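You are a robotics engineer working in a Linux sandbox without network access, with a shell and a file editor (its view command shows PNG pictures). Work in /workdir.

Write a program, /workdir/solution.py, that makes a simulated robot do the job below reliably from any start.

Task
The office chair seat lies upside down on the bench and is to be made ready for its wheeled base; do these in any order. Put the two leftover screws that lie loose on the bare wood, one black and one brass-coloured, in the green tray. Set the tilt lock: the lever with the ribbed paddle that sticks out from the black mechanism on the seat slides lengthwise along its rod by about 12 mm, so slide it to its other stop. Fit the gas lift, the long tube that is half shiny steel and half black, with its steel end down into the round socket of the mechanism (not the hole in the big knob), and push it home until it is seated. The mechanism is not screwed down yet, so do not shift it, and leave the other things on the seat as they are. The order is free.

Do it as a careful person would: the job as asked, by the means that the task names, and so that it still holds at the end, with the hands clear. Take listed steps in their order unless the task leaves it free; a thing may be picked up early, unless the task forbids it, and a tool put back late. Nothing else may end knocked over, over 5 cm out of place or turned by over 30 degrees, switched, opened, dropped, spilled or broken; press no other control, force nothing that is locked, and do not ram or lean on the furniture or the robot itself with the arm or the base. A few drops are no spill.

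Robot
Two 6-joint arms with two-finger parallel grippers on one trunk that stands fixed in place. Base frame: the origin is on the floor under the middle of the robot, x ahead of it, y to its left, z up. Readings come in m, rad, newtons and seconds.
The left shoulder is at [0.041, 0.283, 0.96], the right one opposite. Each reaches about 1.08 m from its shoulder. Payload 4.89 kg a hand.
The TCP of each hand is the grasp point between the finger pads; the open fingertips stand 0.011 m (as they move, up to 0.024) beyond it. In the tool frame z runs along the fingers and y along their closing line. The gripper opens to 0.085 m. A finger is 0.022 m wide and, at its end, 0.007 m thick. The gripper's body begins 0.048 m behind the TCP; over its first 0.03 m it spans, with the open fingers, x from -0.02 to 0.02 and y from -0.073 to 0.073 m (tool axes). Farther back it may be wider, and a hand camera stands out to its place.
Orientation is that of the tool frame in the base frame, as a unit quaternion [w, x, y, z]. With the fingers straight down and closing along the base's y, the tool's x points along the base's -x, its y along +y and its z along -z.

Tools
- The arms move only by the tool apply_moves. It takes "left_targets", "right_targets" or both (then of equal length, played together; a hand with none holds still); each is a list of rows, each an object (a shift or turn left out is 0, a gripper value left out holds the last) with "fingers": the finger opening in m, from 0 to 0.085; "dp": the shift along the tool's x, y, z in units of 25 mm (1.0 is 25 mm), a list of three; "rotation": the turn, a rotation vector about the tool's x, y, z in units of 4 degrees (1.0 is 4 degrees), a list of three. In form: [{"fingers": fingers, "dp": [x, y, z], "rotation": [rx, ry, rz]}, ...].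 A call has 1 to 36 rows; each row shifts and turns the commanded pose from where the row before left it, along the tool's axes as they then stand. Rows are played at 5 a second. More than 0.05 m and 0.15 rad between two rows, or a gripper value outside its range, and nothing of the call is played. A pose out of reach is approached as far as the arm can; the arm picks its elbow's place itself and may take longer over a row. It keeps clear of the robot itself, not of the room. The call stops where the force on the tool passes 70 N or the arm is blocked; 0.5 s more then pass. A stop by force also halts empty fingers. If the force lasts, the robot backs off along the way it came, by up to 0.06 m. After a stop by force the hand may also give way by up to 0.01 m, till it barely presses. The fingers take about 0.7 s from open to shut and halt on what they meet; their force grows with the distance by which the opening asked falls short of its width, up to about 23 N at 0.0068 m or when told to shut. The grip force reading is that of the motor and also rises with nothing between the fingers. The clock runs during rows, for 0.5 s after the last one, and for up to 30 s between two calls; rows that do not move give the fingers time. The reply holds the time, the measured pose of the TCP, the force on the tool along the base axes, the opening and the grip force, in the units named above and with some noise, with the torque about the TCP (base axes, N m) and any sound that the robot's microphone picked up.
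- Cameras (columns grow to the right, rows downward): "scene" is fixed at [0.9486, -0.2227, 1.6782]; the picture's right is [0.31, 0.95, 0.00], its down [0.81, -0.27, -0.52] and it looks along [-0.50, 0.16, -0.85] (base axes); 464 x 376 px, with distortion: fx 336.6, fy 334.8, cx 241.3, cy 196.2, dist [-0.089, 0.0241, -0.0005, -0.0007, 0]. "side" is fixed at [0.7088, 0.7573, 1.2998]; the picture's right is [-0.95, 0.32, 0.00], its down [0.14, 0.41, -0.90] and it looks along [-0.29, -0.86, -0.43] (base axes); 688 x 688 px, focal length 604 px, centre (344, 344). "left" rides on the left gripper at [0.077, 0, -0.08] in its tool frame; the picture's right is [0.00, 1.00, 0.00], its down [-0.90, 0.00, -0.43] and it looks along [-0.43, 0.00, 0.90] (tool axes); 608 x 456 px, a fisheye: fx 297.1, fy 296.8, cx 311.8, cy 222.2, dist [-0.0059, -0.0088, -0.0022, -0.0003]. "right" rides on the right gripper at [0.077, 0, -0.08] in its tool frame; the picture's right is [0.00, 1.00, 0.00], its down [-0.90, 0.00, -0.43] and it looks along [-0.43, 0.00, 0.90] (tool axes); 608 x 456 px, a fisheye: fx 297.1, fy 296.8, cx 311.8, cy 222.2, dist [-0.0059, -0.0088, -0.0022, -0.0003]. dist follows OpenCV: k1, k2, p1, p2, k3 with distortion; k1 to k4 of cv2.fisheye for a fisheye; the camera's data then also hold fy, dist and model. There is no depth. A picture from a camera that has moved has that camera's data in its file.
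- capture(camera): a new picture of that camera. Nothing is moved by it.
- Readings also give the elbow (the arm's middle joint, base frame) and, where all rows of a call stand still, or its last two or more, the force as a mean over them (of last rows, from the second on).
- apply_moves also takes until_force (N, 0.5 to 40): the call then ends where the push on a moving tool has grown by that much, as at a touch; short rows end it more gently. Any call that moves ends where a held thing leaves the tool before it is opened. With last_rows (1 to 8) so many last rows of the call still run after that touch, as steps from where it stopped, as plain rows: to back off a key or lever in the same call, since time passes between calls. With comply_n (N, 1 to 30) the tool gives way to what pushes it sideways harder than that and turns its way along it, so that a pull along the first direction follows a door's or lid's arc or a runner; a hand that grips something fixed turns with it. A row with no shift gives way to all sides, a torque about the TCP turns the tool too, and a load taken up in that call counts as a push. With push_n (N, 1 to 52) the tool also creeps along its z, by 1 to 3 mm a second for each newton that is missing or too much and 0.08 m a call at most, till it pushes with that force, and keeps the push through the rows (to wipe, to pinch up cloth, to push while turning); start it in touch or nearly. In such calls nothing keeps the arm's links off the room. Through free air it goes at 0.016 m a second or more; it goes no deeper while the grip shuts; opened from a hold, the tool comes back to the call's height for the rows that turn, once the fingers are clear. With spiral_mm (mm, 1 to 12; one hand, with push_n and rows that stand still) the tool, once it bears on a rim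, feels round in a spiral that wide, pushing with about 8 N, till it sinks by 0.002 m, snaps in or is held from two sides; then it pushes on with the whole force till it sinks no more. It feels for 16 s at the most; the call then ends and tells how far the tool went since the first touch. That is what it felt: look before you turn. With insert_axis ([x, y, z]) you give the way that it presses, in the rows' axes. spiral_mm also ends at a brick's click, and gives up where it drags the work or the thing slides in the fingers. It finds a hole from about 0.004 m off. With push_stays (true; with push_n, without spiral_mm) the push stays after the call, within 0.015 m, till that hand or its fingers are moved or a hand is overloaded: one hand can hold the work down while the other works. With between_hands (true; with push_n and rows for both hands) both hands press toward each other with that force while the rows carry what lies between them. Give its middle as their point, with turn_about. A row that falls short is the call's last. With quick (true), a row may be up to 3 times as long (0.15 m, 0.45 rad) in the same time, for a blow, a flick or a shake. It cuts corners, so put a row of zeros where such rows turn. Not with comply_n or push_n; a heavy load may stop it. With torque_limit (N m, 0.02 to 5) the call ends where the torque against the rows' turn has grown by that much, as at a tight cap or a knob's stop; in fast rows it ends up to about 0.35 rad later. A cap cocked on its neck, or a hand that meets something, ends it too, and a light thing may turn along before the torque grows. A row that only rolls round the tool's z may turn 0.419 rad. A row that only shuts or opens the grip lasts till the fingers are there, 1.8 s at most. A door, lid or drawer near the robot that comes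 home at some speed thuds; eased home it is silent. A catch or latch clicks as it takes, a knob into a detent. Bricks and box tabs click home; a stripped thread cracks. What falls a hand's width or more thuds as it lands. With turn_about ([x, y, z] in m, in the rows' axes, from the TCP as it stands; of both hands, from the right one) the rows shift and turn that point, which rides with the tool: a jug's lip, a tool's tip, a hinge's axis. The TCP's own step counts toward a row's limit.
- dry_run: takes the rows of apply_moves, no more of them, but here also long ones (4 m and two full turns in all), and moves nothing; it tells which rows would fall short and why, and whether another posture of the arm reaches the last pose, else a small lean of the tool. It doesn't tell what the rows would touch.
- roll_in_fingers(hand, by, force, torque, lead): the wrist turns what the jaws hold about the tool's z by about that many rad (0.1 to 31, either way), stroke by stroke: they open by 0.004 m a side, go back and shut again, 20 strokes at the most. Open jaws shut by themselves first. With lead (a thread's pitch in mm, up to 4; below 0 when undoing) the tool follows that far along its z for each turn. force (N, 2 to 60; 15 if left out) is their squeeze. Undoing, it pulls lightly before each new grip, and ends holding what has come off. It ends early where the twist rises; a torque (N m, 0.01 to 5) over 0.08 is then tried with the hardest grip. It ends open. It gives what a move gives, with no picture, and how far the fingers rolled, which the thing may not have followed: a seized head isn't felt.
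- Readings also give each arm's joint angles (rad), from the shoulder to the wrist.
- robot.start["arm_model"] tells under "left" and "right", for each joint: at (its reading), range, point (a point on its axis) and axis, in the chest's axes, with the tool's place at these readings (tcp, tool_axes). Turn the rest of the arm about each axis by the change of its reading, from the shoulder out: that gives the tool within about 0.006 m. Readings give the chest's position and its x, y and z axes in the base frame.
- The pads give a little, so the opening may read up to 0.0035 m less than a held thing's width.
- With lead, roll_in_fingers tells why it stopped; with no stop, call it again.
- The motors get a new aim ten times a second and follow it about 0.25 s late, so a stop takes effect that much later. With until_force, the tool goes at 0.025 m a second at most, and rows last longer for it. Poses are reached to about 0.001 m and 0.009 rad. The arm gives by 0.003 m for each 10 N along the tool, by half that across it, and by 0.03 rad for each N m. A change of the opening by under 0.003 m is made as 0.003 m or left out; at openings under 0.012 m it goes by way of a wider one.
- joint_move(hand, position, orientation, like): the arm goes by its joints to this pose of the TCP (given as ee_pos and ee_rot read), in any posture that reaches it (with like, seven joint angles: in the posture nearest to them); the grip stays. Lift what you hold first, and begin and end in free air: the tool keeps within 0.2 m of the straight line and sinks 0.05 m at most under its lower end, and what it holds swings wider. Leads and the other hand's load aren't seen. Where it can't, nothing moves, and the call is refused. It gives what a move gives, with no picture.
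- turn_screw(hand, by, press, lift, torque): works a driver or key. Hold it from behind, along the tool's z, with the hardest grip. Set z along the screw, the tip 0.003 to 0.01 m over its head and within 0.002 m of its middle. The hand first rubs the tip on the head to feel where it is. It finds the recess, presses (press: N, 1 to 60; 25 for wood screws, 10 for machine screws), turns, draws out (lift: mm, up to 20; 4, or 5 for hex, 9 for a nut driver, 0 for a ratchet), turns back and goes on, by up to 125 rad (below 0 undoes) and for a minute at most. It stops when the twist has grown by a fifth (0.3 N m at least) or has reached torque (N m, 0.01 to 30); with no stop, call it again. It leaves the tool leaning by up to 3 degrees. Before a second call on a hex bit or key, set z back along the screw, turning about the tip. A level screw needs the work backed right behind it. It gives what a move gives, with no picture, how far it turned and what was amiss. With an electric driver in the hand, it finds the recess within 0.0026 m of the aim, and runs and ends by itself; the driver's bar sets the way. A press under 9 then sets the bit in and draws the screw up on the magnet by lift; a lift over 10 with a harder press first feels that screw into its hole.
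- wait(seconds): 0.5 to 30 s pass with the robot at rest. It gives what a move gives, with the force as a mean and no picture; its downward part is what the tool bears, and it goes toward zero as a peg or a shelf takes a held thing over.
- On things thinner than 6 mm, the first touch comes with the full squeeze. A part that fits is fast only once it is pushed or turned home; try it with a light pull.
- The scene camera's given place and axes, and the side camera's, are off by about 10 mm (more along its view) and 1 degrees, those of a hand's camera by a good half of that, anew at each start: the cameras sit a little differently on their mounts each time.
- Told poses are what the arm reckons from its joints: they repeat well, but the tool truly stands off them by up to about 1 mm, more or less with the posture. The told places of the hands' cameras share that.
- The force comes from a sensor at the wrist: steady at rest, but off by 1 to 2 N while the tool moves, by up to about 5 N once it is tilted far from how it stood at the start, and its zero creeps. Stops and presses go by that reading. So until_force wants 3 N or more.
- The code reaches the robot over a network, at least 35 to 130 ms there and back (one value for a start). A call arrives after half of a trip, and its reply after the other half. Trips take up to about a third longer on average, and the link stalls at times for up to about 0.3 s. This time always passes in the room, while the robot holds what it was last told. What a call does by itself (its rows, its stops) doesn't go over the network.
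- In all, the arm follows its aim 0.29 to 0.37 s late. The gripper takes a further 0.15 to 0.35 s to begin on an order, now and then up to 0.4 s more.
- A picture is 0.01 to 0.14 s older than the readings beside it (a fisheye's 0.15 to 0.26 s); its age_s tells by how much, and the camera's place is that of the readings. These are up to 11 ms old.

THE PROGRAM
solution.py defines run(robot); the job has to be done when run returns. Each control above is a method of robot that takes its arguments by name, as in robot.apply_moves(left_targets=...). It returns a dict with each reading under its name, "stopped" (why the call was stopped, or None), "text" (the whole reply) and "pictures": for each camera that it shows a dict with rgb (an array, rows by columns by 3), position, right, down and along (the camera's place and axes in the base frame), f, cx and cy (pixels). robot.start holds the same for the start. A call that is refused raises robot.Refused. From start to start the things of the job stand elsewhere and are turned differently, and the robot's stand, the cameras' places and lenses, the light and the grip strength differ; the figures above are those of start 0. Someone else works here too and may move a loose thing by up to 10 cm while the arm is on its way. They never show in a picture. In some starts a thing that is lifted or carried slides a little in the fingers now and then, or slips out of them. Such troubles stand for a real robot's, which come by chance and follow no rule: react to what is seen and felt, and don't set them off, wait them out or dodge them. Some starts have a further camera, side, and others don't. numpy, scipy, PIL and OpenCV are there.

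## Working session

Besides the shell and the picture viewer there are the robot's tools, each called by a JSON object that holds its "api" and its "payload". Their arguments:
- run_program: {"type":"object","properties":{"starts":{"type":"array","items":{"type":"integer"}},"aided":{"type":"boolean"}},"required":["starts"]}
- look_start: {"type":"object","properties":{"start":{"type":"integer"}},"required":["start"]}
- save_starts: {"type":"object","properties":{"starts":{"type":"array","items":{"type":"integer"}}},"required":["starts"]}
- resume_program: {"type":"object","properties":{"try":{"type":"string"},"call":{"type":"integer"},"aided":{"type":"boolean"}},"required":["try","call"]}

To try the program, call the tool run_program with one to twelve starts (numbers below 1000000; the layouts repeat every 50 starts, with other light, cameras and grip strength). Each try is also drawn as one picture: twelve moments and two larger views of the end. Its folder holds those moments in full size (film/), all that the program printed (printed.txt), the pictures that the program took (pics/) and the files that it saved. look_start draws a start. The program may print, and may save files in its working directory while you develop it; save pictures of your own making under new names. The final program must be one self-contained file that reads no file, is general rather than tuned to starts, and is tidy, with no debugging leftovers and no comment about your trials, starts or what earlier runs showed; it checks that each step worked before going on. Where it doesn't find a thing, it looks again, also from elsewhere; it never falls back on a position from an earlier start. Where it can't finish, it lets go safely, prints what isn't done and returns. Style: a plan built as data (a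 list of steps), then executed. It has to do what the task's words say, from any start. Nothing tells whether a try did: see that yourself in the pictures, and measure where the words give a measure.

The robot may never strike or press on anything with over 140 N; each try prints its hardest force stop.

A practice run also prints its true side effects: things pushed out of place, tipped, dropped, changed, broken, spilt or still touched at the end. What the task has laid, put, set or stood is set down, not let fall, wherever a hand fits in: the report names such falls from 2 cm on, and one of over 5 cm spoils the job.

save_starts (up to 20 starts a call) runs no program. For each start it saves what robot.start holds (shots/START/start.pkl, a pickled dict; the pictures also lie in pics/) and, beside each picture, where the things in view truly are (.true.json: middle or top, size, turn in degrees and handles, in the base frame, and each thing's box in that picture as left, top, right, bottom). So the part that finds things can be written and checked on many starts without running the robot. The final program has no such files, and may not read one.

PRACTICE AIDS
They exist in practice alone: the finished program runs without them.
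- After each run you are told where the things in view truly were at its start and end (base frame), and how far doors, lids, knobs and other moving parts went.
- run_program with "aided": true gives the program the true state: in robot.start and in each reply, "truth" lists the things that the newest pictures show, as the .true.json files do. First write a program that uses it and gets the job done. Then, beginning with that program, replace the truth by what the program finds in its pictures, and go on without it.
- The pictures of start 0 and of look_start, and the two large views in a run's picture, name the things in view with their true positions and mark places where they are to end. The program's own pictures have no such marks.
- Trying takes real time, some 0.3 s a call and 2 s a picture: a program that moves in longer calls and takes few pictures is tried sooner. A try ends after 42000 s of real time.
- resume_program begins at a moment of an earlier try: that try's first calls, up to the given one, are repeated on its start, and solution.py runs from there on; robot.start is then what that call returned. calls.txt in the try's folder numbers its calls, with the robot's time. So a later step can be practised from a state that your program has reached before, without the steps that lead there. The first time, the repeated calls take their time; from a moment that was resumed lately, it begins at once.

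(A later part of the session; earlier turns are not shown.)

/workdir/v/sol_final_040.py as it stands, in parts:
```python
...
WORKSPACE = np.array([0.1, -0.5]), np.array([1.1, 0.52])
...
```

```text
truly, parts that move: tilt housing turns from 0 (shut) to 14 (open) degrees: -0 at the start, -0 to -0 on the way, -0 at the end; gas lift sleeve turns from 0 (shut) to 360 (open) degrees: 0 at the start, 0 to 0.2 on the way, 0.2 at the end; sliding end of the gas lift slides from 0 (shut) to 85 (open) mm: 0.5 at the start, 0.3 to 1 on the way, 1 at the end; tilt tension knob turns from 0 (shut) to 1080 (open) degrees: 360 at the start, 360 to 360 on the way, 360 at the end; height lever turns from 0 (shut) to 25 (open) degrees: -0 at the start, -0 to -0 on the way, -0 at the end; left front armrest thread slides from 0 (shut) to 0 (open) mm: -0 at the start, -0 to -0 on the way, -0 at the end; gas lift release pin slides from 0 (shut) to 7 (open) mm: -0 at the start, -0 to -0 on the way, -0 at the end; right bench drawer slides from 0 (shut) to 330 (open) mm: 0 at the start, 0 to 0 on the way, 0 at the end
all done

start 41: the program ran to its end; ended at 262 s after 144 calls; force stops 0; side effects: none; picture: runs/040_start41/film.png
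truly, at the start (base frame, m): extra long blackened cross-head screw middle [0.465, -0.035, 0.754], turned -90.0 degrees; green parts tray middle [0.321, -0.139, 0.762], turned -67.0 degrees; brass-coloured cross-head screw middle [0.313, 0.03, 0.764], turned -136.0 degrees; tilt housing middle [0.832, -0.053, 0.856], turned to -0.0 degrees (shut 0.0, open 14.0); scrap of clear wrapping film middle [0.616, -0.225, 0.83], its own corners [[0.596, -0.188, 0.825], [0.586, -0.257, 0.825], [0.635, -0.259, 0.825], [0.644, -0.201, 0.825]], 87% lying open; cross-head screw middle [0.665, -0.265, 0.815], turned -90.0 degrees; black screwdriver middle [0.693, -0.17, 0.838], turned -147.0 degrees; gas lift middle [0.535, 0.266, 0.775], turned 90.0 degrees; gas lift release pin middle [0.386, 0.266, 0.775], slid to -0.0 (shut 0.0, open 0.007); gas lift sleeve middle [0.679, 0.266, 0.775], turned to 0.0 degrees (shut 0.0, open 360.0); cross-head screw middle [0.758, 0.14, 0.815], turned -90.0 degrees; long cross-head screw middle [0.706, -0.008, 0.829], turned -37.0 degrees; sliding end of the gas lift middle [0.73, 0.266, 0.775], slid to 0.0005 (shut 0.0, open 0.085); cross-head screw middle [0.704, -0.031, 0.829], turned -62.0 degrees; washer middle [0.719, -0.049, 0.826], turned -90.0 degrees; cross-head screw middle [0.715, -0.037, 0.829], turned -78.0 degrees
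truly, at the end (base frame, m): extra long blackened cross-head screw middle [0.313, -0.12, 0.758], turned -93.0 degrees; green parts tray middle [0.321, -0.139, 0.762], turned -67.0 degrees; brass-coloured cross-head screw middle [0.339, -0.155, 0.759], turned -77.0 degrees; tilt lock slide of the height lever middle [0.892, 0.001, 0.861], slid to 0.012 (shut 0.0, open 0.012); tilt housing middle [0.831, -0.053, 0.856], turned to -0.0 degrees (shut 0.0, open 14.0); cross-head screw middle [0.574, 0.574, 0.758], turned 174.0 degrees; red screw tray middle [0.58, 0.61, 0.762], turned -90.0 degrees; cross-head screw middle [0.601, 0.577, 0.758], turned -54.0 degrees; scrap of clear wrapping film middle [0.615, -0.225, 0.83], its own corners [[0.596, -0.188, 0.825], [0.585, -0.256, 0.825], [0.635, -0.259, 0.825], [0.644, -0.201, 0.825]], 87% lying open
truly, parts that move: tilt housing turns from 0 (shut) to 14 (open) degrees: -0 at the start, -0 to -0 on the way, -0 at the end; gas lift release pin slides from 0 (shut) to 7 (open) mm: -0 at the start, -0 to -0 on the way, -0 at the end; gas lift sleeve turns from 0 (shut) to 360 (open) degrees: 0 at the start, 0 to 0.5 on the way, 0.5 at the end; sliding end of the gas lift slides from 0 (shut) to 85 (open) mm: 0.5 at the start, 0.4 to 1.1 on the way, 1 at the end; tilt tension knob turns from 0 (shut) to 1080 (open) degrees: 360 at the start, 360 to 360 on the way, 360 at the end; left front armrest thread slides from 0 (shut) to 0 (open) mm: -0 at the start, -0 to -0 on the way, -0 at the end; height lever turns from 0 (shut) to 25 (open) degrees: -0 at the start, -0 to -0 on the way, -0 at the end; right bench drawer slides from 0 (shut) to 330 (open) mm: 0 at the start, 0 to 0 on the way, 0 at the end
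all done

start 42: the program ran to its end; ended at 406 s after 210 calls; force stops 0; side effects: none; picture: runs/040_start42/film.png
truly, at the start (base frame, m): extra long blackened cross-head screw middle [0.465, -0.085, 0.754], turned -90.0 degrees; green parts tray middle [0.304, -0.252, 0.762], turned -32.0 degrees; brass-coloured cross-head screw middle [0.284, -0.064, 0.764], turned -139.0 degrees; tilt housing middle [0.832, -0.103, 0.856], turned to -0.0 degrees (shut 0.0, open 14.0); scrap of clear wrapping film middle [0.616, -0.275, 0.83], its own corners [[0.596, -0.238, 0.825], [0.586, -0.307, 0.825], [0.635, -0.309, 0.825], [0.644, -0.251, 0.825]], 87% lying open; cross-head screw middle [0.665, -0.315, 0.815], turned -90.0 degrees; black screwdriver middle [0.693, -0.22, 0.838], turned -147.0 degrees; cross-head screw middle [0.799, -0.324, 0.815], turned -90.0 degrees; height lever middle [0.874, -0.315, 0.87], turned to -0.0 degrees (shut 0.0, open 25.0); gas lift middle [0.535, 0.216, 0.775], turned 90.0 degrees; tilt tension knob middle [0.79, -0.097, 0.911], turned to 360.0 degrees (shut 0.0, open 1080.0); long cross-head screw middle [0.706, -0.058, 0.829], turned -37.0 degrees; cross-head screw middle [0.758, 0.09, 0.815], turned -90.0 degrees; cross-head screw middle [0.704, -0.081, 0.829], turned -62.0 degrees; cross-head screw middle [0.715, -0.087, 0.829], turned -78.0 degrees; gas lift sleeve middle [0.679, 0.216, 0.775], turned to 0.0 degrees (shut 0.0, open 360.0)
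truly, at the end (base frame, m): extra long blackened cross-head screw middle [0.286, -0.244, 0.758], turned 152.0 degrees; green parts tray middle [0.304, -0.252, 0.762], turned -32.0 degrees; brass-coloured cross-head screw middle [0.318, -0.255, 0.759], turned -128.0 degrees; tilt lock slide of the height lever middle [0.893, -0.048, 0.861], slid to 0.012 (shut 0.0, open 0.012); tilt housing middle [0.832, -0.102, 0.856], turned to -0.0 degrees (shut 0.0, open 14.0); cross-head screw middle [0.563, 0.55, 0.758], turned -82.0 degrees; cross-head screw middle [0.574, 0.524, 0.758], turned 174.0 degrees; cross-head screw middle [0.568, 0.574, 0.758], turned -126.0 degrees; cross-head screw middle [0.563, 0.592, 0.758], turned -114.0 degrees; red screw tray middle [0.58, 0.56, 0.762], turned -90.0 degrees; cross-head screw middle [0.592, 0.568, 0.758], turned 140.0 degrees; cross-head screw middle [0.601, 0.527, 0.758], turned -54.0 degrees; scrap of clear wrapping film middle [0.615, -0.275, 0.83], its own corners [[0.596, -0.238, 0.825], [0.586, -0.306, 0.825], [0.635, -0.309, 0.825], [0.644, -0.251, 0.825]], 87% lying open; driver bit middle [0.69, 0.562, 0.77], turned to 0.0 degrees (shut 0.0, open 360.0)
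truly, parts that move: tilt housing turns from 0 (shut) to 14 (open) degrees: -0 at the start, -0 to -0 on the way, -0 at the end; height lever turns from 0 (shut) to 25 (open) degrees: -0 at the start, -0 to -0 on the way, -0 at the end; tilt tension knob turns from 0 (shut) to 1080 (open) degrees: 360 at the start, 360 to 360 on the way, 360 at the end; gas lift sleeve turns from 0 (shut) to 360 (open) degrees: 0 at the start, -0.2 to 0 on the way, -0.2 at the end; sliding end of the gas lift slides from 0 (shut) to 85 (open) mm: 0.5 at the start, 0.3 to 1 on the way, 1 at the end; left front armrest thread slides from 0 (shut) to 0 (open) mm: -0 at the start, -0 to -0 on the way, -0 at the end; front right plate thread slides from 0 (shut) to 0 (open) mm: -0 at the start, -0 to -0 on the way, -0 at the end; right bench drawer slides from 0 (shut) to 330 (open) mm: 0 at the start, 0 to 0 on the way, 0 at the end
put the black screw in the tray: the right hand did not get to [ 0.286 -0.242  0.812] (stopped in row 8 (right hand): the held thing left the tool; the commanded pose is now the measured one)
put the black screw in the tray: the right hand did not get to [ 0.287 -0.242  0.812] (stopped in row 9 (right hand): the held thing left the tool; the commanded pose is now the measured one)
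all done

start 43: the program ran to its end; ended at 275 s after 149 calls; force stops 0; side effects: none; picture: runs/040_start43/film.png
truly, at the start (base frame, m): extra long blackened cross-head screw middle [0.515, -0.035, 0.754], turned -90.0 degrees; green parts tray middle [0.353, -0.067, 0.762], turned -32.0 degrees; brass-coloured cross-head screw middle [0.373, 0.143, 0.764], turned 69.0 degrees; tilt lock slide of the height lever middle [0.942, -0.01, 0.861], slid to 0.0 (shut 0.0, open 0.012); tilt housing middle [0.882, -0.053, 0.856], turned to -0.0 degrees (shut 0.0, open 14.0); scrap of clear wrapping film middle [0.666, -0.225, 0.83], its own corners [[0.646, -0.188, 0.825], [0.636, -0.257, 0.825], [0.685, -0.259, 0.825], [0.694, -0.201, 0.825]], 87% lying open; black screwdriver middle [0.743, -0.17, 0.838], turned -147.0 degrees; cross-head screw middle [0.715, -0.265, 0.815], turned -90.0 degrees; gas lift middle [0.585, 0.266, 0.775], turned 90.0 degrees; gas lift release pin middle [0.436, 0.266, 0.775], slid to -0.0 (shut 0.0, open 0.007); cross-head screw middle [0.754, -0.031, 0.829], turned -62.0 degrees; washer middle [0.769, -0.049, 0.826], turned -90.0 degrees; cross-head screw middle [0.765, -0.037, 0.829], turned -78.0 degrees; tilt tension knob middle [0.84, -0.047, 0.911], turned to 360.0 degrees (shut 0.0, open 1080.0); long cross-head screw middle [0.756, -0.008, 0.829], turned -37.0 degrees; front right plate thread middle [0.795, -0.131, 0.79], slid to -0.0 (shut 0.0, open 0.0)
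truly, at the end (base frame, m): extra long blackened cross-head screw middle [0.334, -0.056, 0.758], turned -93.0 degrees; green parts tray middle [0.353, -0.067, 0.762], turned -32.0 degrees; brass-coloured cross-head screw middle [0.365, -0.073, 0.759], turned 60.0 degrees; tilt lock slide of the height lever middle [0.942, 0.003, 0.861], slid to 0.012 (shut 0.0, open 0.012); tilt housing middle [0.881, -0.052, 0.856], turned to -0.0 degrees (shut 0.0, open 14.0); red screw tray middle [0.63, 0.61, 0.762], turned -90.0 degrees; scrap of clear wrapping film middle [0.666, -0.225, 0.83], its own corners [[0.646, -0.188, 0.825], [0.636, -0.256, 0.825], [0.685, -0.259, 0.825], [0.694, -0.201, 0.825]], 87% lying open
truly, parts that move: tilt lock slide of the height lever slides from 0 (shut) to 12 (open) mm: 0 at the start, 0 to 12 on the way, 12 at the end; tilt housing turns from 0 (shut) to 14 (open) degrees: -0 at the start, -0 to -0 on the way, -0 at the end; gas lift release pin slides from 0 (shut) to 7 (open) mm: -0 at the start, -0 to -0 on the way, -0 at the end; tilt tension knob turns from 0 (shut) to 1080 (open) degrees: 360 at the start, 360 to 360 on the way, 360 at the end; front right plate thread slides from 0 (shut) to 0 (open) mm: -0 at the start, -0 to -0 on the way, -0 at the end; gas lift sleeve turns from 0 (shut) to 360 (open) degrees: 0 at the start, -0.2 to 0 on the way, -0.2 at the end; height lever turns from 0 (shut) to 25 (open) degrees: -0 at the start, -0 to -0 on the way, -0 at the end; left front armrest thread slides from 0 (shut) to 0 (open) mm: -0 at the start, -0 to -0 on the way, -0 at the end
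all done

start 44: the program ran to its end; ended at 270 s after 146 calls; force stops 0; side effects: none; picture: runs/040_start44/film.png
truly, at the start (base frame, m): extra long blackened cross-head screw middle [0.415, -0.035, 0.754], turned -90.0 degrees; green parts tray middle [0.335, -0.213, 0.762], turned 29.0 degrees; brass-coloured cross-head screw middle [0.53, 0.212, 0.764], turned -97.0 degrees; tilt housing middle [0.782, -0.053, 0.856], turned to -0.0 degrees (shut 0.0, open 14.0); scrap of clear wrapping film middle [0.566, -0.225, 0.83], its own corners [[0.546, -0.188, 0.825], [0.536, -0.257, 0.825], [0.585, -0.259, 0.825], [0.594, -0.201, 0.825]], 87% lying open; cross-head screw middle [0.615, -0.265, 0.815], turned -90.0 degrees; tilt tension knob middle [0.74, -0.047, 0.911], turned to 360.0 degrees (shut 0.0, open 1080.0); cross-head screw middle [0.708, 0.14, 0.815], turned -90.0 degrees; black screwdriver middle [0.643, -0.17, 0.838], turned -147.0 degrees; long cross-head screw middle [0.656, -0.008, 0.829], turned -37.0 degrees; cross-head screw middle [0.654, -0.031, 0.829], turned -62.0 degrees; gas lift middle [0.485, 0.266, 0.775], turned 90.0 degrees; cross-head screw middle [0.665, -0.037, 0.829], turned -78.0 degrees; height lever middle [0.824, -0.265, 0.87], turned to -0.0 degrees (shut 0.0, open 25.0); cross-head screw middle [0.759, 0.063, 0.829], turned 62.0 degrees; gas lift sleeve middle [0.629, 0.266, 0.775], turned to 0.0 degrees (shut 0.0, open 360.0)
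truly, at the end (base frame, m): extra long blackened cross-head screw middle [0.351, -0.203, 0.758], turned -93.0 degrees; green parts tray middle [0.335, -0.213, 0.762], turned 29.0 degrees; brass-coloured cross-head screw middle [0.317, -0.218, 0.758], turned -146.0 degrees; tilt lock slide of the height lever middle [0.842, 0.002, 0.861], slid to 0.012 (shut 0.0, open 0.012); tilt housing middle [0.781, -0.053, 0.856], turned to -0.0 degrees (shut 0.0, open 14.0); cross-head screw middle [0.524, 0.574, 0.758], turned 174.0 degrees; cross-head screw middle [0.513, 0.6, 0.758], turned -82.0 degrees; cross-head screw middle [0.551, 0.577, 0.758], turned -54.0 degrees; cross-head screw middle [0.518, 0.624, 0.758], turned -126.0 degrees; red screw tray middle [0.53, 0.61, 0.762], turned -90.0 degrees; cross-head screw middle [0.542, 0.618, 0.758], turned 140.0 degrees; driver bit middle [0.64, 0.612, 0.77], turned to 0.0 degrees (shut 0.0, open 360.0); cross-head screw middle [0.615, -0.265, 0.815], turned -90.0 degrees; scrap of clear wrapping film middle [0.565, -0.225, 0.83], its own corners [[0.546, -0.188, 0.825], [0.536, -0.256, 0.825], [0.585, -0.259, 0.825], [0.594, -0.201, 0.825]], 87% lying open
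truly, parts that move: tilt housing turns from 0 (shut) to 14 (open) degrees: -0 at the start, -0 to -0 on the way, -0 at the end; tilt tension knob turns from 0 (shut) to 1080 (open) degrees: 360 at the start, 360 to 360 on the way, 360 at the end; height lever turns from 0 (shut) to 25 (open) degrees: -0 at the start, -0 to -0 on the way, -0 at the end; gas lift sleeve turns from 0 (shut) to 360 (open) degrees: 0 at the start, 0 to 0.1 on the way, 0 at the end; sliding end of the gas lift slides from 0 (shut) to 85 (open) mm: 0.5 at the start, 0.4 to 1.1 on the way, 1 at the end; left front armrest thread slides from 0 (shut) to 0 (open) mm: -0 at the start, -0 to -0 on the way, -0 at the end; tilt lock slide of the height lever slides from 0 (shut) to 12 (open) mm: 0 at the start, 0 to 12 on the way, 12 at the end; right rear armrest thread slides from 0 (shut) to 0 (open) mm: -0 at the start, -0 to -0 on the way, -0 at the end
all done

start 45: the program ran to its end; ended at 348 s after 190 calls; force stops 0; side effects: none; picture: runs/040_start45/film.png
truly, at the start (base frame, m): extra long blackened cross-head screw middle [0.415, 0.015, 0.754], turned -90.0 degrees; green parts tray middle [0.272, 0.035, 0.762], turned -66.0 degrees; brass-coloured cross-head screw middle [0.394, 0.205, 0.764], turned -30.0 degrees; tilt housing middle [0.782, -0.003, 0.856], turned to -0.0 degrees (shut 0.0, open 14.0); scrap of clear wrapping film middle [0.566, -0.175, 0.83], its own corners [[0.546, -0.138, 0.825], [0.536, -0.207, 0.825], [0.585, -0.209, 0.825], [0.594, -0.151, 0.825]], 87% lying open; cross-head screw middle [0.615, -0.215, 0.815], turned -90.0 degrees; black screwdriver middle [0.643, -0.12, 0.838], turned -147.0 degrees; tilt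 tension knob middle [0.74, 0.003, 0.911], turned to 360.0 degrees (shut 0.0, open 1080.0); cross-head screw middle [0.749, -0.224, 0.815], turned -90.0 degrees; height lever middle [0.824, -0.215, 0.87], turned to -0.0 degrees (shut 0.0, open 25.0); washer middle [0.669, 0.001, 0.826], turned -90.0 degrees; cross-head screw middle [0.665, 0.013, 0.829], turned -78.0 degrees; cross-head screw middle [0.654, 0.019, 0.829], turned -62.0 degrees; cross-head screw middle [0.708, 0.19, 0.815], turned -90.0 degrees; gas lift sleeve middle [0.629, 0.316, 0.775], turned to 0.0 degrees (shut 0.0, open 360.0); long cross-head screw middle [0.656, 0.042, 0.829], turned -37.0 degrees
truly, at the end (base frame, m): extra long blackened cross-head screw middle [0.263, 0.052, 0.758], turned -48.0 degrees; green parts tray middle [0.272, 0.035, 0.762], turned -66.0 degrees; brass-coloured cross-head screw middle [0.289, 0.008, 0.759], turned 90.0 degrees; tilt lock slide of the height lever middle [0.842, 0.052, 0.861], slid to 0.012 (shut 0.0, open 0.012); tilt housing middle [0.781, -0.003, 0.856], turned to -0.0 degrees (shut 0.0, open 14.0); cross-head screw middle [0.513, 0.65, 0.758], turned -82.0 degrees; red screw tray middle [0.53, 0.66, 0.762], turned -90.0 degrees; cross-head screw middle [0.518, 0.674, 0.758], turned -126.0 degrees; cross-head screw middle [0.542, 0.668, 0.758], turned 140.0 degrees; cross-head screw middle [0.513, 0.692, 0.758], turned -114.0 degrees; driver bit middle [0.64, 0.662, 0.77], turned to 0.0 degrees (shut 0.0, open 360.0); screw-in key middle [0.64, 0.732, 0.791], slid to -0.0 (shut 0.0, open 0.003); screw-out key middle [0.64, 0.758, 0.791], slid to -0.0 (shut 0.0, open 0.003); cross-head screw middle [0.615, -0.215, 0.815], turned -90.0 degrees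; scrap of clear wrapping film middle [0.565, -0.175, 0.83], its own corners [[0.546, -0.138, 0.825], [0.535, -0.206, 0.825], [0.585, -0.209, 0.825], [0.594, -0.151, 0.825]], 87% lying open; cordless screwdriver middle [0.64, 0.775, 0.77], turned 180.0 degrees
truly, parts that move: tilt housing turns from 0 (shut) to 14 (open) degrees: -0 at the start, -0 to -0 on the way, -0 at the end; tilt tension knob turns from 0 (shut) to 1080 (open) degrees: 360 at the start, 360 to 360 on the way, 360 at the end; height lever turns from 0 (shut) to 25 (open) degrees: -0 at the start, -0 to -0 on the way, -0 at the end; gas lift sleeve turns from 0 (shut) to 360 (open) degrees: 0 at the start, 0 to 0.2 on the way, 0.2 at the end; left front armrest thread slides from 0 (shut) to 0 (open) mm: -0 at the start, -0 to -0 on the way, -0 at the end; right rear armrest thread slides from 0 (shut) to 0 (open) mm: -0 at the start, -0 to -0 on the way, -0 at the end; gas lift release pin slides from 0 (shut) to 7 (open) mm: -0 at the start, -0 to -0 on the way, -0 at the end; front left plate thread slides from 0 (shut) to 0 (open) mm: -0 at the start, -0 to -0 on the way, -0 at the end
stand the gas lift in the socket: the left hand did not get to [0.497 0.314 1.   ] (stopped in row 7 (left hand): the held thing left the tool; the commanded pose is now the measured one)
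all done

start 46: the program ran to its end; ended at 276 s after 149 calls; force stops 0; side effects: none; picture: runs/040_start46/film.png
truly, at the start (base frame, m): extra long blackened cross-head screw middle [0.465, -0.035, 0.754], turned -90.0 degrees; green parts tray middle [0.366, -0.118, 0.762], turned 11.0 degrees; brass-coloured cross-head screw middle [0.401, 0.014, 0.764], turned -137.0 degrees; tilt housing middle [0.832, -0.053, 0.856], turned to -0.0 degrees (shut 0.0, open 14.0); scrap of clear wrapping film middle [0.616, -0.225, 0.83], its own corners [[0.596, -0.188, 0.825], [0.586, -0.257, 0.825], [0.635, -0.259, 0.825], [0.644, -0.201, 0.825]], 87% lying open; cross-head screw middle [0.665, -0.265, 0.815], turned -90.0 degrees; black screwdriver middle [0.693, -0.17, 0.838], turned -147.0 degrees; gas lift middle [0.535, 0.266, 0.775], turned 90.0 degrees; height lever middle [0.874, -0.265, 0.87], turned to -0.0 degrees (shut 0.0, open 25.0); cross-head screw middle [0.758, 0.14, 0.815], turned -90.0 degrees; long cross-head screw middle [0.706, -0.008, 0.829], turned -37.0 degrees; tilt tension knob middle [0.79, -0.047, 0.911], turned to 360.0 degrees (shut 0.0, open 1080.0); gas lift sleeve middle [0.679, 0.266, 0.775], turned to 0.0 degrees (shut 0.0, open 360.0); gas lift release pin middle [0.386, 0.266, 0.775], slid to -0.0 (shut 0.0, open 0.007); cross-head screw middle [0.704, -0.031, 0.829], turned -62.0 degrees; cross-head screw middle [0.715, -0.037, 0.829], turned -78.0 degrees
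truly, at the end (base frame, m): extra long blackened cross-head screw middle [0.386, -0.114, 0.758], turned -94.0 degrees; green parts tray middle [0.366, -0.118, 0.762], turned 11.0 degrees; brass-coloured cross-head screw middle [0.352, -0.123, 0.759], turned -102.0 degrees; tilt lock slide of the height lever middle [0.893, 0.002, 0.861], slid to 0.012 (shut 0.0, open 0.012); tilt housing middle [0.832, -0.053, 0.856], turned to -0.0 degrees (shut 0.0, open 14.0); cross-head screw middle [0.574, 0.574, 0.758], turned 174.0 degrees; red screw tray middle [0.58, 0.61, 0.762], turned -90.0 degrees; cross-head screw middle [0.601, 0.577, 0.758], turned -54.0 degrees; driver bit middle [0.69, 0.612, 0.77], turned to 0.0 degrees (shut 0.0, open 360.0); scrap of clear wrapping film middle [0.615, -0.225, 0.83], its own corners [[0.596, -0.188, 0.825], [0.586, -0.257, 0.825], [0.635, -0.26, 0.825], [0.644, -0.201, 0.825]], 87% lying open; blue washer tray middle [0.58, 0.77, 0.762], turned -90.0 degrees; cordless screwdriver middle [0.69, 0.725, 0.77], turned 180.0 degrees
truly, parts that move: tilt housing turns from 0 (shut) to 14 (open) degrees: -0 at the start, -0 to -0 on the way, -0 at the end; height lever turns from 0 (shut) to 25 (open) degrees: -0 at the start, -0 to -0 on the way, -0 at the end; tilt tension knob turns from 0 (shut) to 1080 (open) degrees: 360 at the start, 360 to 360 on the way, 360 at the end; gas lift sleeve turns from 0 (shut) to 360 (open) degrees: 0 at the start, 0 to 0.1 on the way, -0 at the end; gas lift release pin slides from 0 (shut) to 7 (open) mm: -0 at the start, -0 to -0 on the way, -0 at the end; sliding end of the gas lift slides from 0 (shut) to 85 (open) mm: 0.5 at the start, 0.3 to 1.1 on the way, 1 at the end; left front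 armrest thread slides from 0 (shut) to 0 (open) mm: -0 at the start, -0 to -0 on the way, -0 at the end; right bench drawer slides from 0 (shut) to 330 (open) mm: 0 at the start, 0 to 0 on the way, 0 at the end
all done
```

View /workdir/runs/040_start35/film.png

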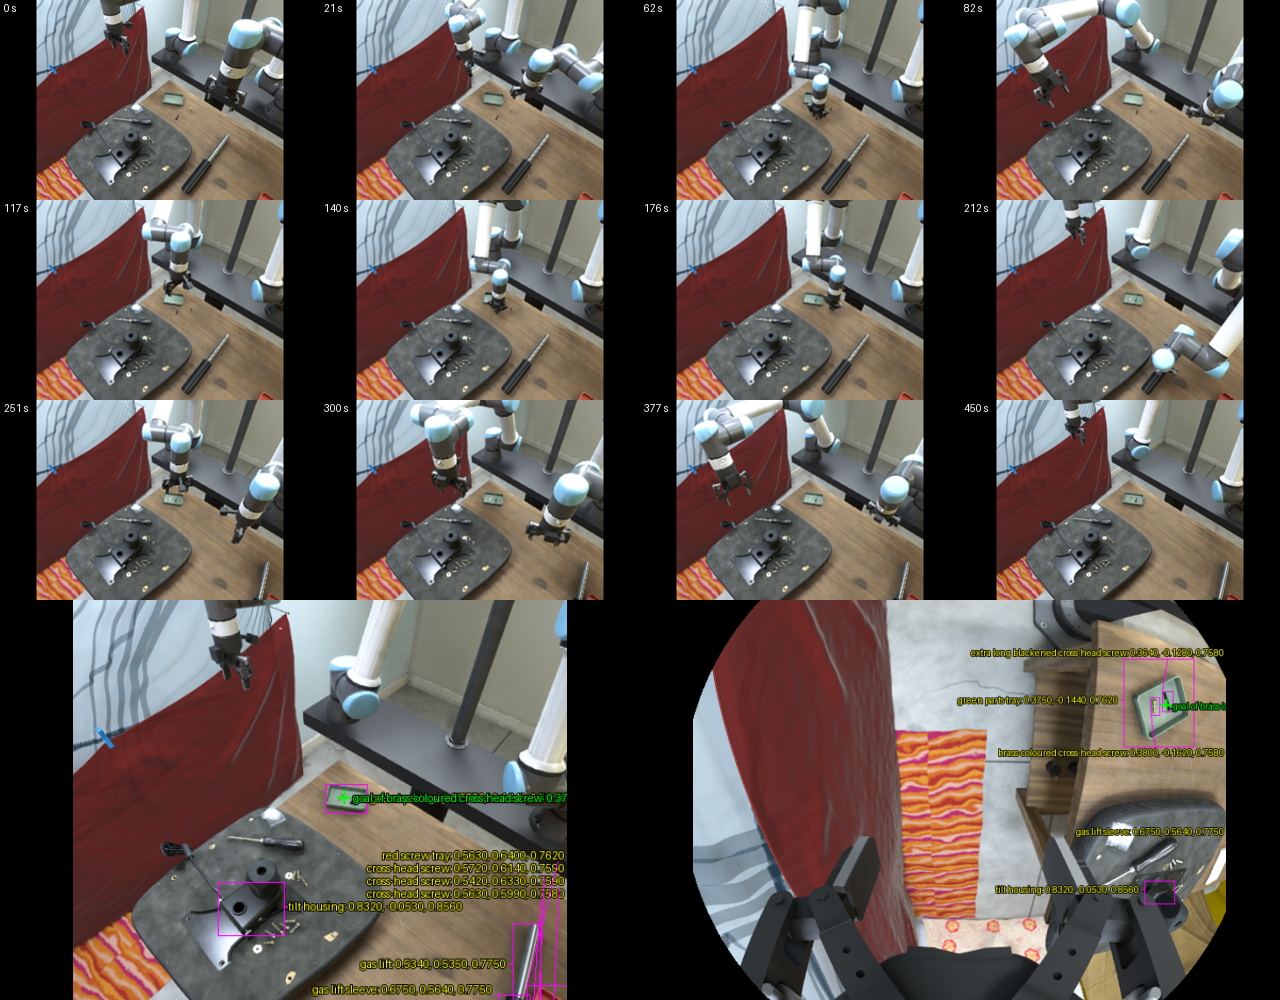

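View /workdir/runs/040_start39/film.png

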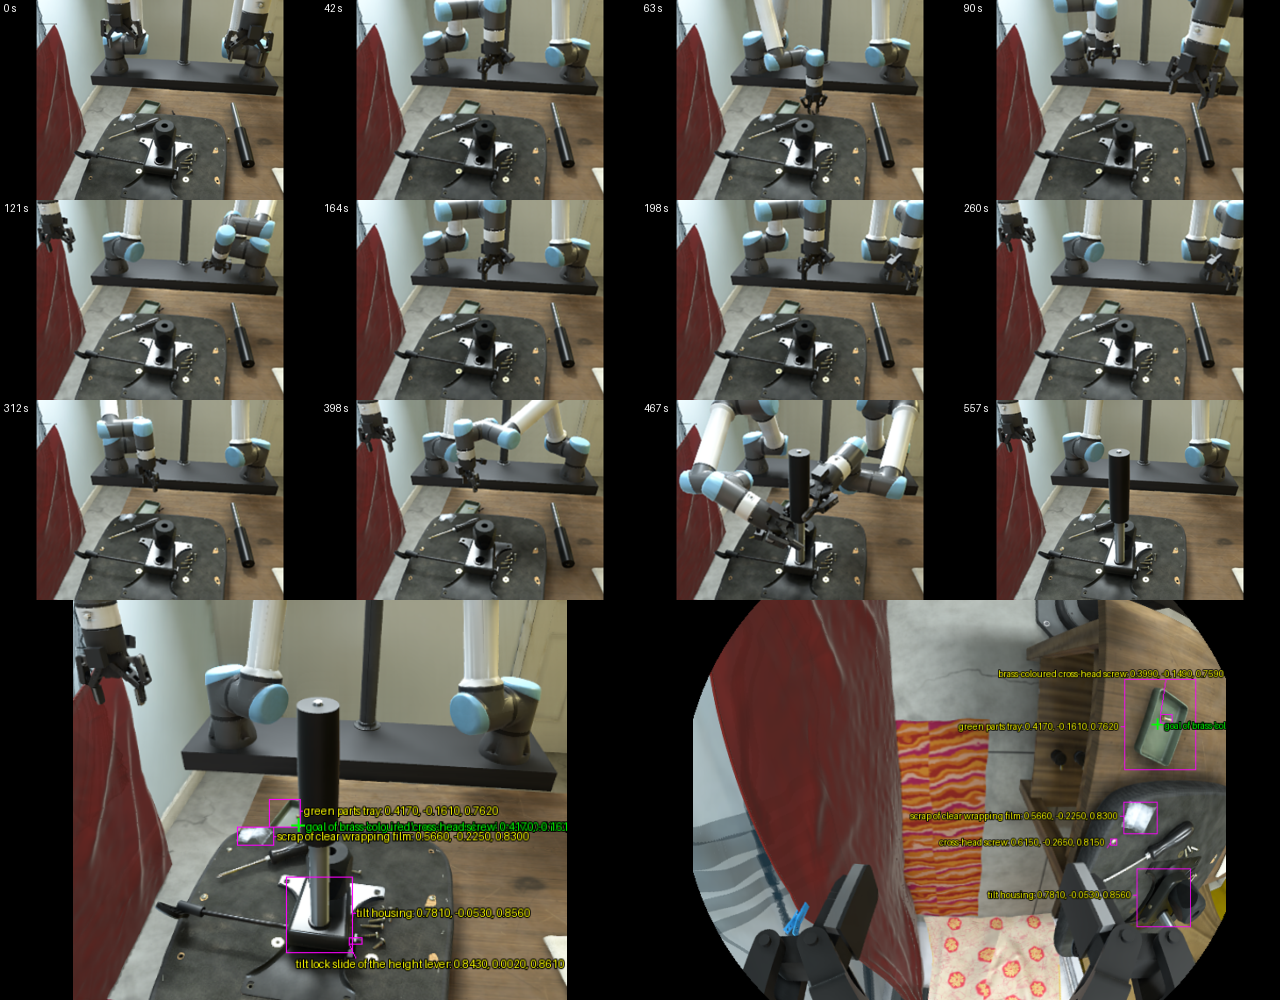

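```bash
cd /workdir; cat dev/ev.py; cat dev/pics.py | head -40; cat dev/sub.py; ls src; ls runs/040_start35 runs/040_start35/pics | head -30
```

```text
import sys,time,glob,pickle,os,importlib,types
sys.path.insert(0,'/workdir/dev')
import numpy as np,cv2
from pics import *
np.set_printoptions(precision=4,suppress=True,linewidth=170)
S=types.ModuleType('S')
exec(compile(''.join(open(f).read() for f in sorted(glob.glob('/workdir/src/*.py'))),'sol','exec'),S.__dict__)
RUNS=['022_start1']+[f'023_start{s}' for s in (0,3,8,11,16,28,29)]
def startof(run): return int(run.split('start')[1])
def survey(run,fresh=False):
    P=load(run+'/')[:12] if False else [p for p in load(run) ][:12]
    f=f'/workdir/v/cal_{run}.pkl'
    if fresh or not os.path.exists(f):
        V=[S.View(d,c,0.085,np.zeros(6)) for n,c,d in P]
        pickle.dump(S.calibrate(V),open(f,'wb'))
    m,pts=pickle.load(open(f,'rb'))
    return [S.View(d,c,0.085,m[c]) for n,c,d in P],m,pts
def ready(run):
    V,m,pts=survey(run); b=S.bench_level(pts); bp=pts[abs(pts[:,2]-b)<0.003]
    W={h:S.wood_colour([v for v in V if v.hand==h],bp) for h in S.HANDS}
    for v in V: S.classify(v,W[v.hand])
    return V,m,b,W
REG=(np.array([0.17,-0.45]),np.array([1.0,0.55]))
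def views_of(run,nums,opening=0.085):
    V,m,b,W=ready(run); out=[]
    for n,c,d in load(run):
        if n in nums:
            v=S.View(d,c,opening,m[c]); S.classify(v,W[c]); out.append(v)
    return out
def scene_of(run,first):
    """the survey whose first picture has that number"""
    P=[p for p in load(run) if p[0]>=first]
    V=[S.View(d,c,0.085,np.zeros(6)) for n,c,d in P[:12]]
    m,pts=S.calibrate(V); b=S.bench_level(pts); bp=pts[abs(pts[:,2]-b)<0.003]
    W={h:S.wood_colour([v for v in V if v.hand==h],bp) for h in S.HANDS}
    for v in V: S.classify(v,W[v.hand])
    return S.Scene(V,b),V
import glob,json,os,cv2,numpy as np
def load(run,cams=('left','right'),first=False):
    out=[]
    for f in sorted(glob.glob(f'/workdir/runs/{run}'+('' if 'start' in run else '*')+'/pics/*.png')):
        n,c=os.path.basename(f)[:-4].split('_')
        if c not in cams or (int(n)==0 and not first): continue
        d=json.load(open(f[:-4]+'.json')); d['rgb']=cv2.imread(f)[:,:,::-1].copy()
        out.append((int(n),c,d))
    return out
def sheet(ims,path,k=4,size=None,labels=None):
    ims=[np.ascontiguousarray(i if i.ndim==3 else np.dstack([i]*3)) for i in ims]
    size=size or ims[0].shape[1::-1]
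    ims=[cv2.resize(i.astype(np.uint8),size,interpolation=cv2.INTER_AREA if i.shape[1]>size[0] else cv2.INTER_CUBIC) for i in ims]
    for j,i in enumerate(ims): cv2.putText(i,str(labels[j] if labels else j),(4,16),0,0.5,(255,255,0),1)
    while len(ims)%k: ims.append(ims[0]*0)
    cv2.imwrite(path,np.vstack([np.hstack(ims[i:i+k]) for i in range(0,len(ims),k)])[:,:,::-1])
def truth(s):
    N={}
    for f in glob.glob(f'/workdir/shots/{s%50}/pics/*.true.json'):
        for t in json.load(open(f))['things']: N.setdefault(t['name'],t)
    blk=np.array(N['extra long blackened cross-head screw']['centre']); d=blk-[0.415,-0.035,0.754]
    return dict(black=blk,brass=np.array(N['brass-coloured cross-head screw']['centre']),tray=np.array(N['green parts tray']['centre']),tray_yaw=N['green parts tray']['yaw'],off=d,socket=d+[0.8203,-0.0537,0.8777],knob=d+[0.74,-0.047,0.954],shoulder=d+[0.542,0.266,0.775])
if __name__=='__main__':
    import sys
    P=load(sys.argv[1],('left','right','side','scene'))
    if len(sys.argv)>2: P=[p for p in P if str(p[0]) in sys.argv[2:]]
    sheet([p[2]['rgb'] for p in P],'/workdir/v/a.png',4 if len(P)>6 else 3 if len(P)>4 else 2,(456,342) if len(P)>6 else (608,456),[f'{p[0]} {p[1]}' for p in P])
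def sub(f,*pairs):
    p='/workdir/src/'+f; s=open(p).read()
    for a,b in pairs:
        assert s.count(a)==1,(f,a,s.count(a))
        s=s.replace(a,b)
    open(p,'w').write(s)
def between(f,a,b,new):
    p='/workdir/src/'+f; s=open(p).read()
    i=s.index(a); j=s.index(b,i)
    open(p,'w').write(s[:i]+new+s[j:])
a_head.py
b_motion.py
c_camera.py
d_find.py
e_mech.py
f_scene.py
g_job.py
h_lift.py
i_plan.py
runs/040_start35:
calls.txt
film
film.png
pics
printed.txt
solution.py

runs/040_start35/pics:
000_left.json
000_left.png
000_right.json
000_right.png
000_scene.json
000_scene.png
000_side.json
000_side.png
002_left.json
002_left.png
003_right.json
003_right.png
006_left.json
006_left.png
007_right.json
007_right.png
009_left.json
009_left.png
010_right.json
010_right.png
013_left.json
```

```bash
cd /workdir
sed -n '95,125p' runs/040_start35/calls.txt | cut -c1-200; echo; cat runs/040_start39/calls.txt | cut -c1-110 | sed -n '20,175p' | grep -n -v capture | head -100; cat runs/040_start35/printed.txt | head -20
```

```text
95 194.9 s capture
96 199.1 s apply_moves
97 199.6 s dry_run
98 199.7 s dry_run
99 199.8 s dry_run
100 199.9 s dry_run
101 203.5 s apply_moves
102 203.6 s capture
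103 205.4 s apply_moves
104 207.0 s apply_moves
105 211.8 s apply_moves
106 213.2 s apply_moves
107 216.0 s apply_moves
108 216.1 s capture
109 220.2 s apply_moves
110 221.6 s apply_moves
111 224.4 s apply_moves
112 228.4 s apply_moves
113 228.5 s capture
114 228.6 s capture
115 232.4 s apply_moves
116 232.5 s capture
117 232.6 s capture
118 237.0 s apply_moves
119 237.1 s capture
120 237.2 s capture
121 241.2 s apply_moves
122 241.3 s capture
123 241.5 s capture
124 246.7 s apply_moves
125 246.8 s capture

1:20 42.1 s dry_run
2:21 47.8 s apply_moves
4:23 49.6 s apply_moves
5:24 51.1 s apply_moves
6:25 56.1 s apply_moves
7:26 57.5 s apply_moves
8:27 59.7 s apply_moves
9:28 61.1 s apply_moves
10:29 62.6 s apply_moves
11:30 65.0 s apply_moves
12:31 65.5 s dry_run
13:32 67.8 s apply_moves
14:33 69.1 s apply_moves
15:34 71.5 s apply_moves
16:35 73.9 s apply_moves
17:36 77.1 s apply_moves
20:39 81.0 s apply_moves
23:42 85.5 s apply_moves
26:45 89.7 s apply_moves
29:48 95.0 s apply_moves
32:51 99.1 s apply_moves
35:54 115.0 s apply_moves
36:55 115.1 s dry_run
37:56 121.1 s apply_moves
39:58 123.1 s apply_moves
40:59 127.1 s apply_moves
43:62 131.0 s apply_moves
46:65 135.6 s apply_moves
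49:68 139.7 s apply_moves
52:71 145.0 s apply_moves
55:74 149.0 s apply_moves
58:77 163.9 s apply_moves
59:78 168.1 s apply_moves
61:80 171.0 s apply_moves
63:82 173.3 s apply_moves
64:83 176.4 s apply_moves
67:86 180.4 s apply_moves
70:89 184.9 s apply_moves
73:92 189.1 s apply_moves
76:95 194.4 s apply_moves
79:98 198.3 s apply_moves
82:101 212.2 s apply_moves
83:102 216.4 s apply_moves
85:104 219.2 s apply_moves
87:106 221.5 s apply_moves
88:107 224.7 s apply_moves
91:110 228.6 s apply_moves
94:113 233.2 s apply_moves
97:116 237.3 s apply_moves
100:119 242.6 s apply_moves
103:122 246.6 s apply_moves
106:125 260.2 s apply_moves
107:126 260.3 s dry_run
108:127 266.2 s apply_moves
110:129 268.3 s apply_moves
111:130 272.3 s apply_moves
114:133 276.2 s apply_moves
117:136 280.8 s apply_moves
120:139 284.9 s apply_moves
123:142 290.2 s apply_moves
126:145 294.1 s apply_moves
129:148 308.2 s apply_moves
130:149 312.4 s apply_moves
132:151 315.2 s apply_moves
134:153 317.5 s apply_moves
135:154 320.7 s apply_moves
138:157 324.6 s apply_moves
141:160 329.1 s apply_moves
144:163 333.3 s apply_moves
147:166 338.6 s apply_moves
150:169 342.5 s apply_moves
153:172 356.8 s apply_moves
154:173 356.9 s dry_run
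155:174 364.5 s apply_moves
put the black screw in the tray: the right hand did not get to [ 0.365 -0.126  0.812] (stopped in row 8 (right hand): the held thing left the tool; the commanded pose is now the measured one)
stand the gas lift in the socket: the left hand did not get to [0.497 0.263 1.   ] (stopped in row 17 (left hand): the held thing left the tool; the commanded pose is now the measured one)
stand the gas lift in the socket: the gas lift or the mechanism is not to be seen
stand the gas lift in the socket: the gas lift or the mechanism is not to be seen
stand the gas lift in the socket: the gas lift or the mechanism is not to be seen
stand the gas lift in the socket: the gas lift or the mechanism is not to be seen
stand the gas lift in the socket: the gas lift or the mechanism is not to be seen
stand the gas lift in the socket: the gas lift or the mechanism is not to be seen
not done: stand the gas lift in the socket; push the gas lift home; slide the tilt lock; let go of the gas lift
```

```bash
cd /workdir && dev/py dev/pics.py 040_start35 108 113 114 116 117 119 120 122 123 125 126 128 && cp v/a.png v/a35.png && dev/py dev/pics.py 040_start39 37 38 40 41 43 44 46 47 49 50 52 57 && cp v/a.png v/a39.png
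```

```text
(no output)
```

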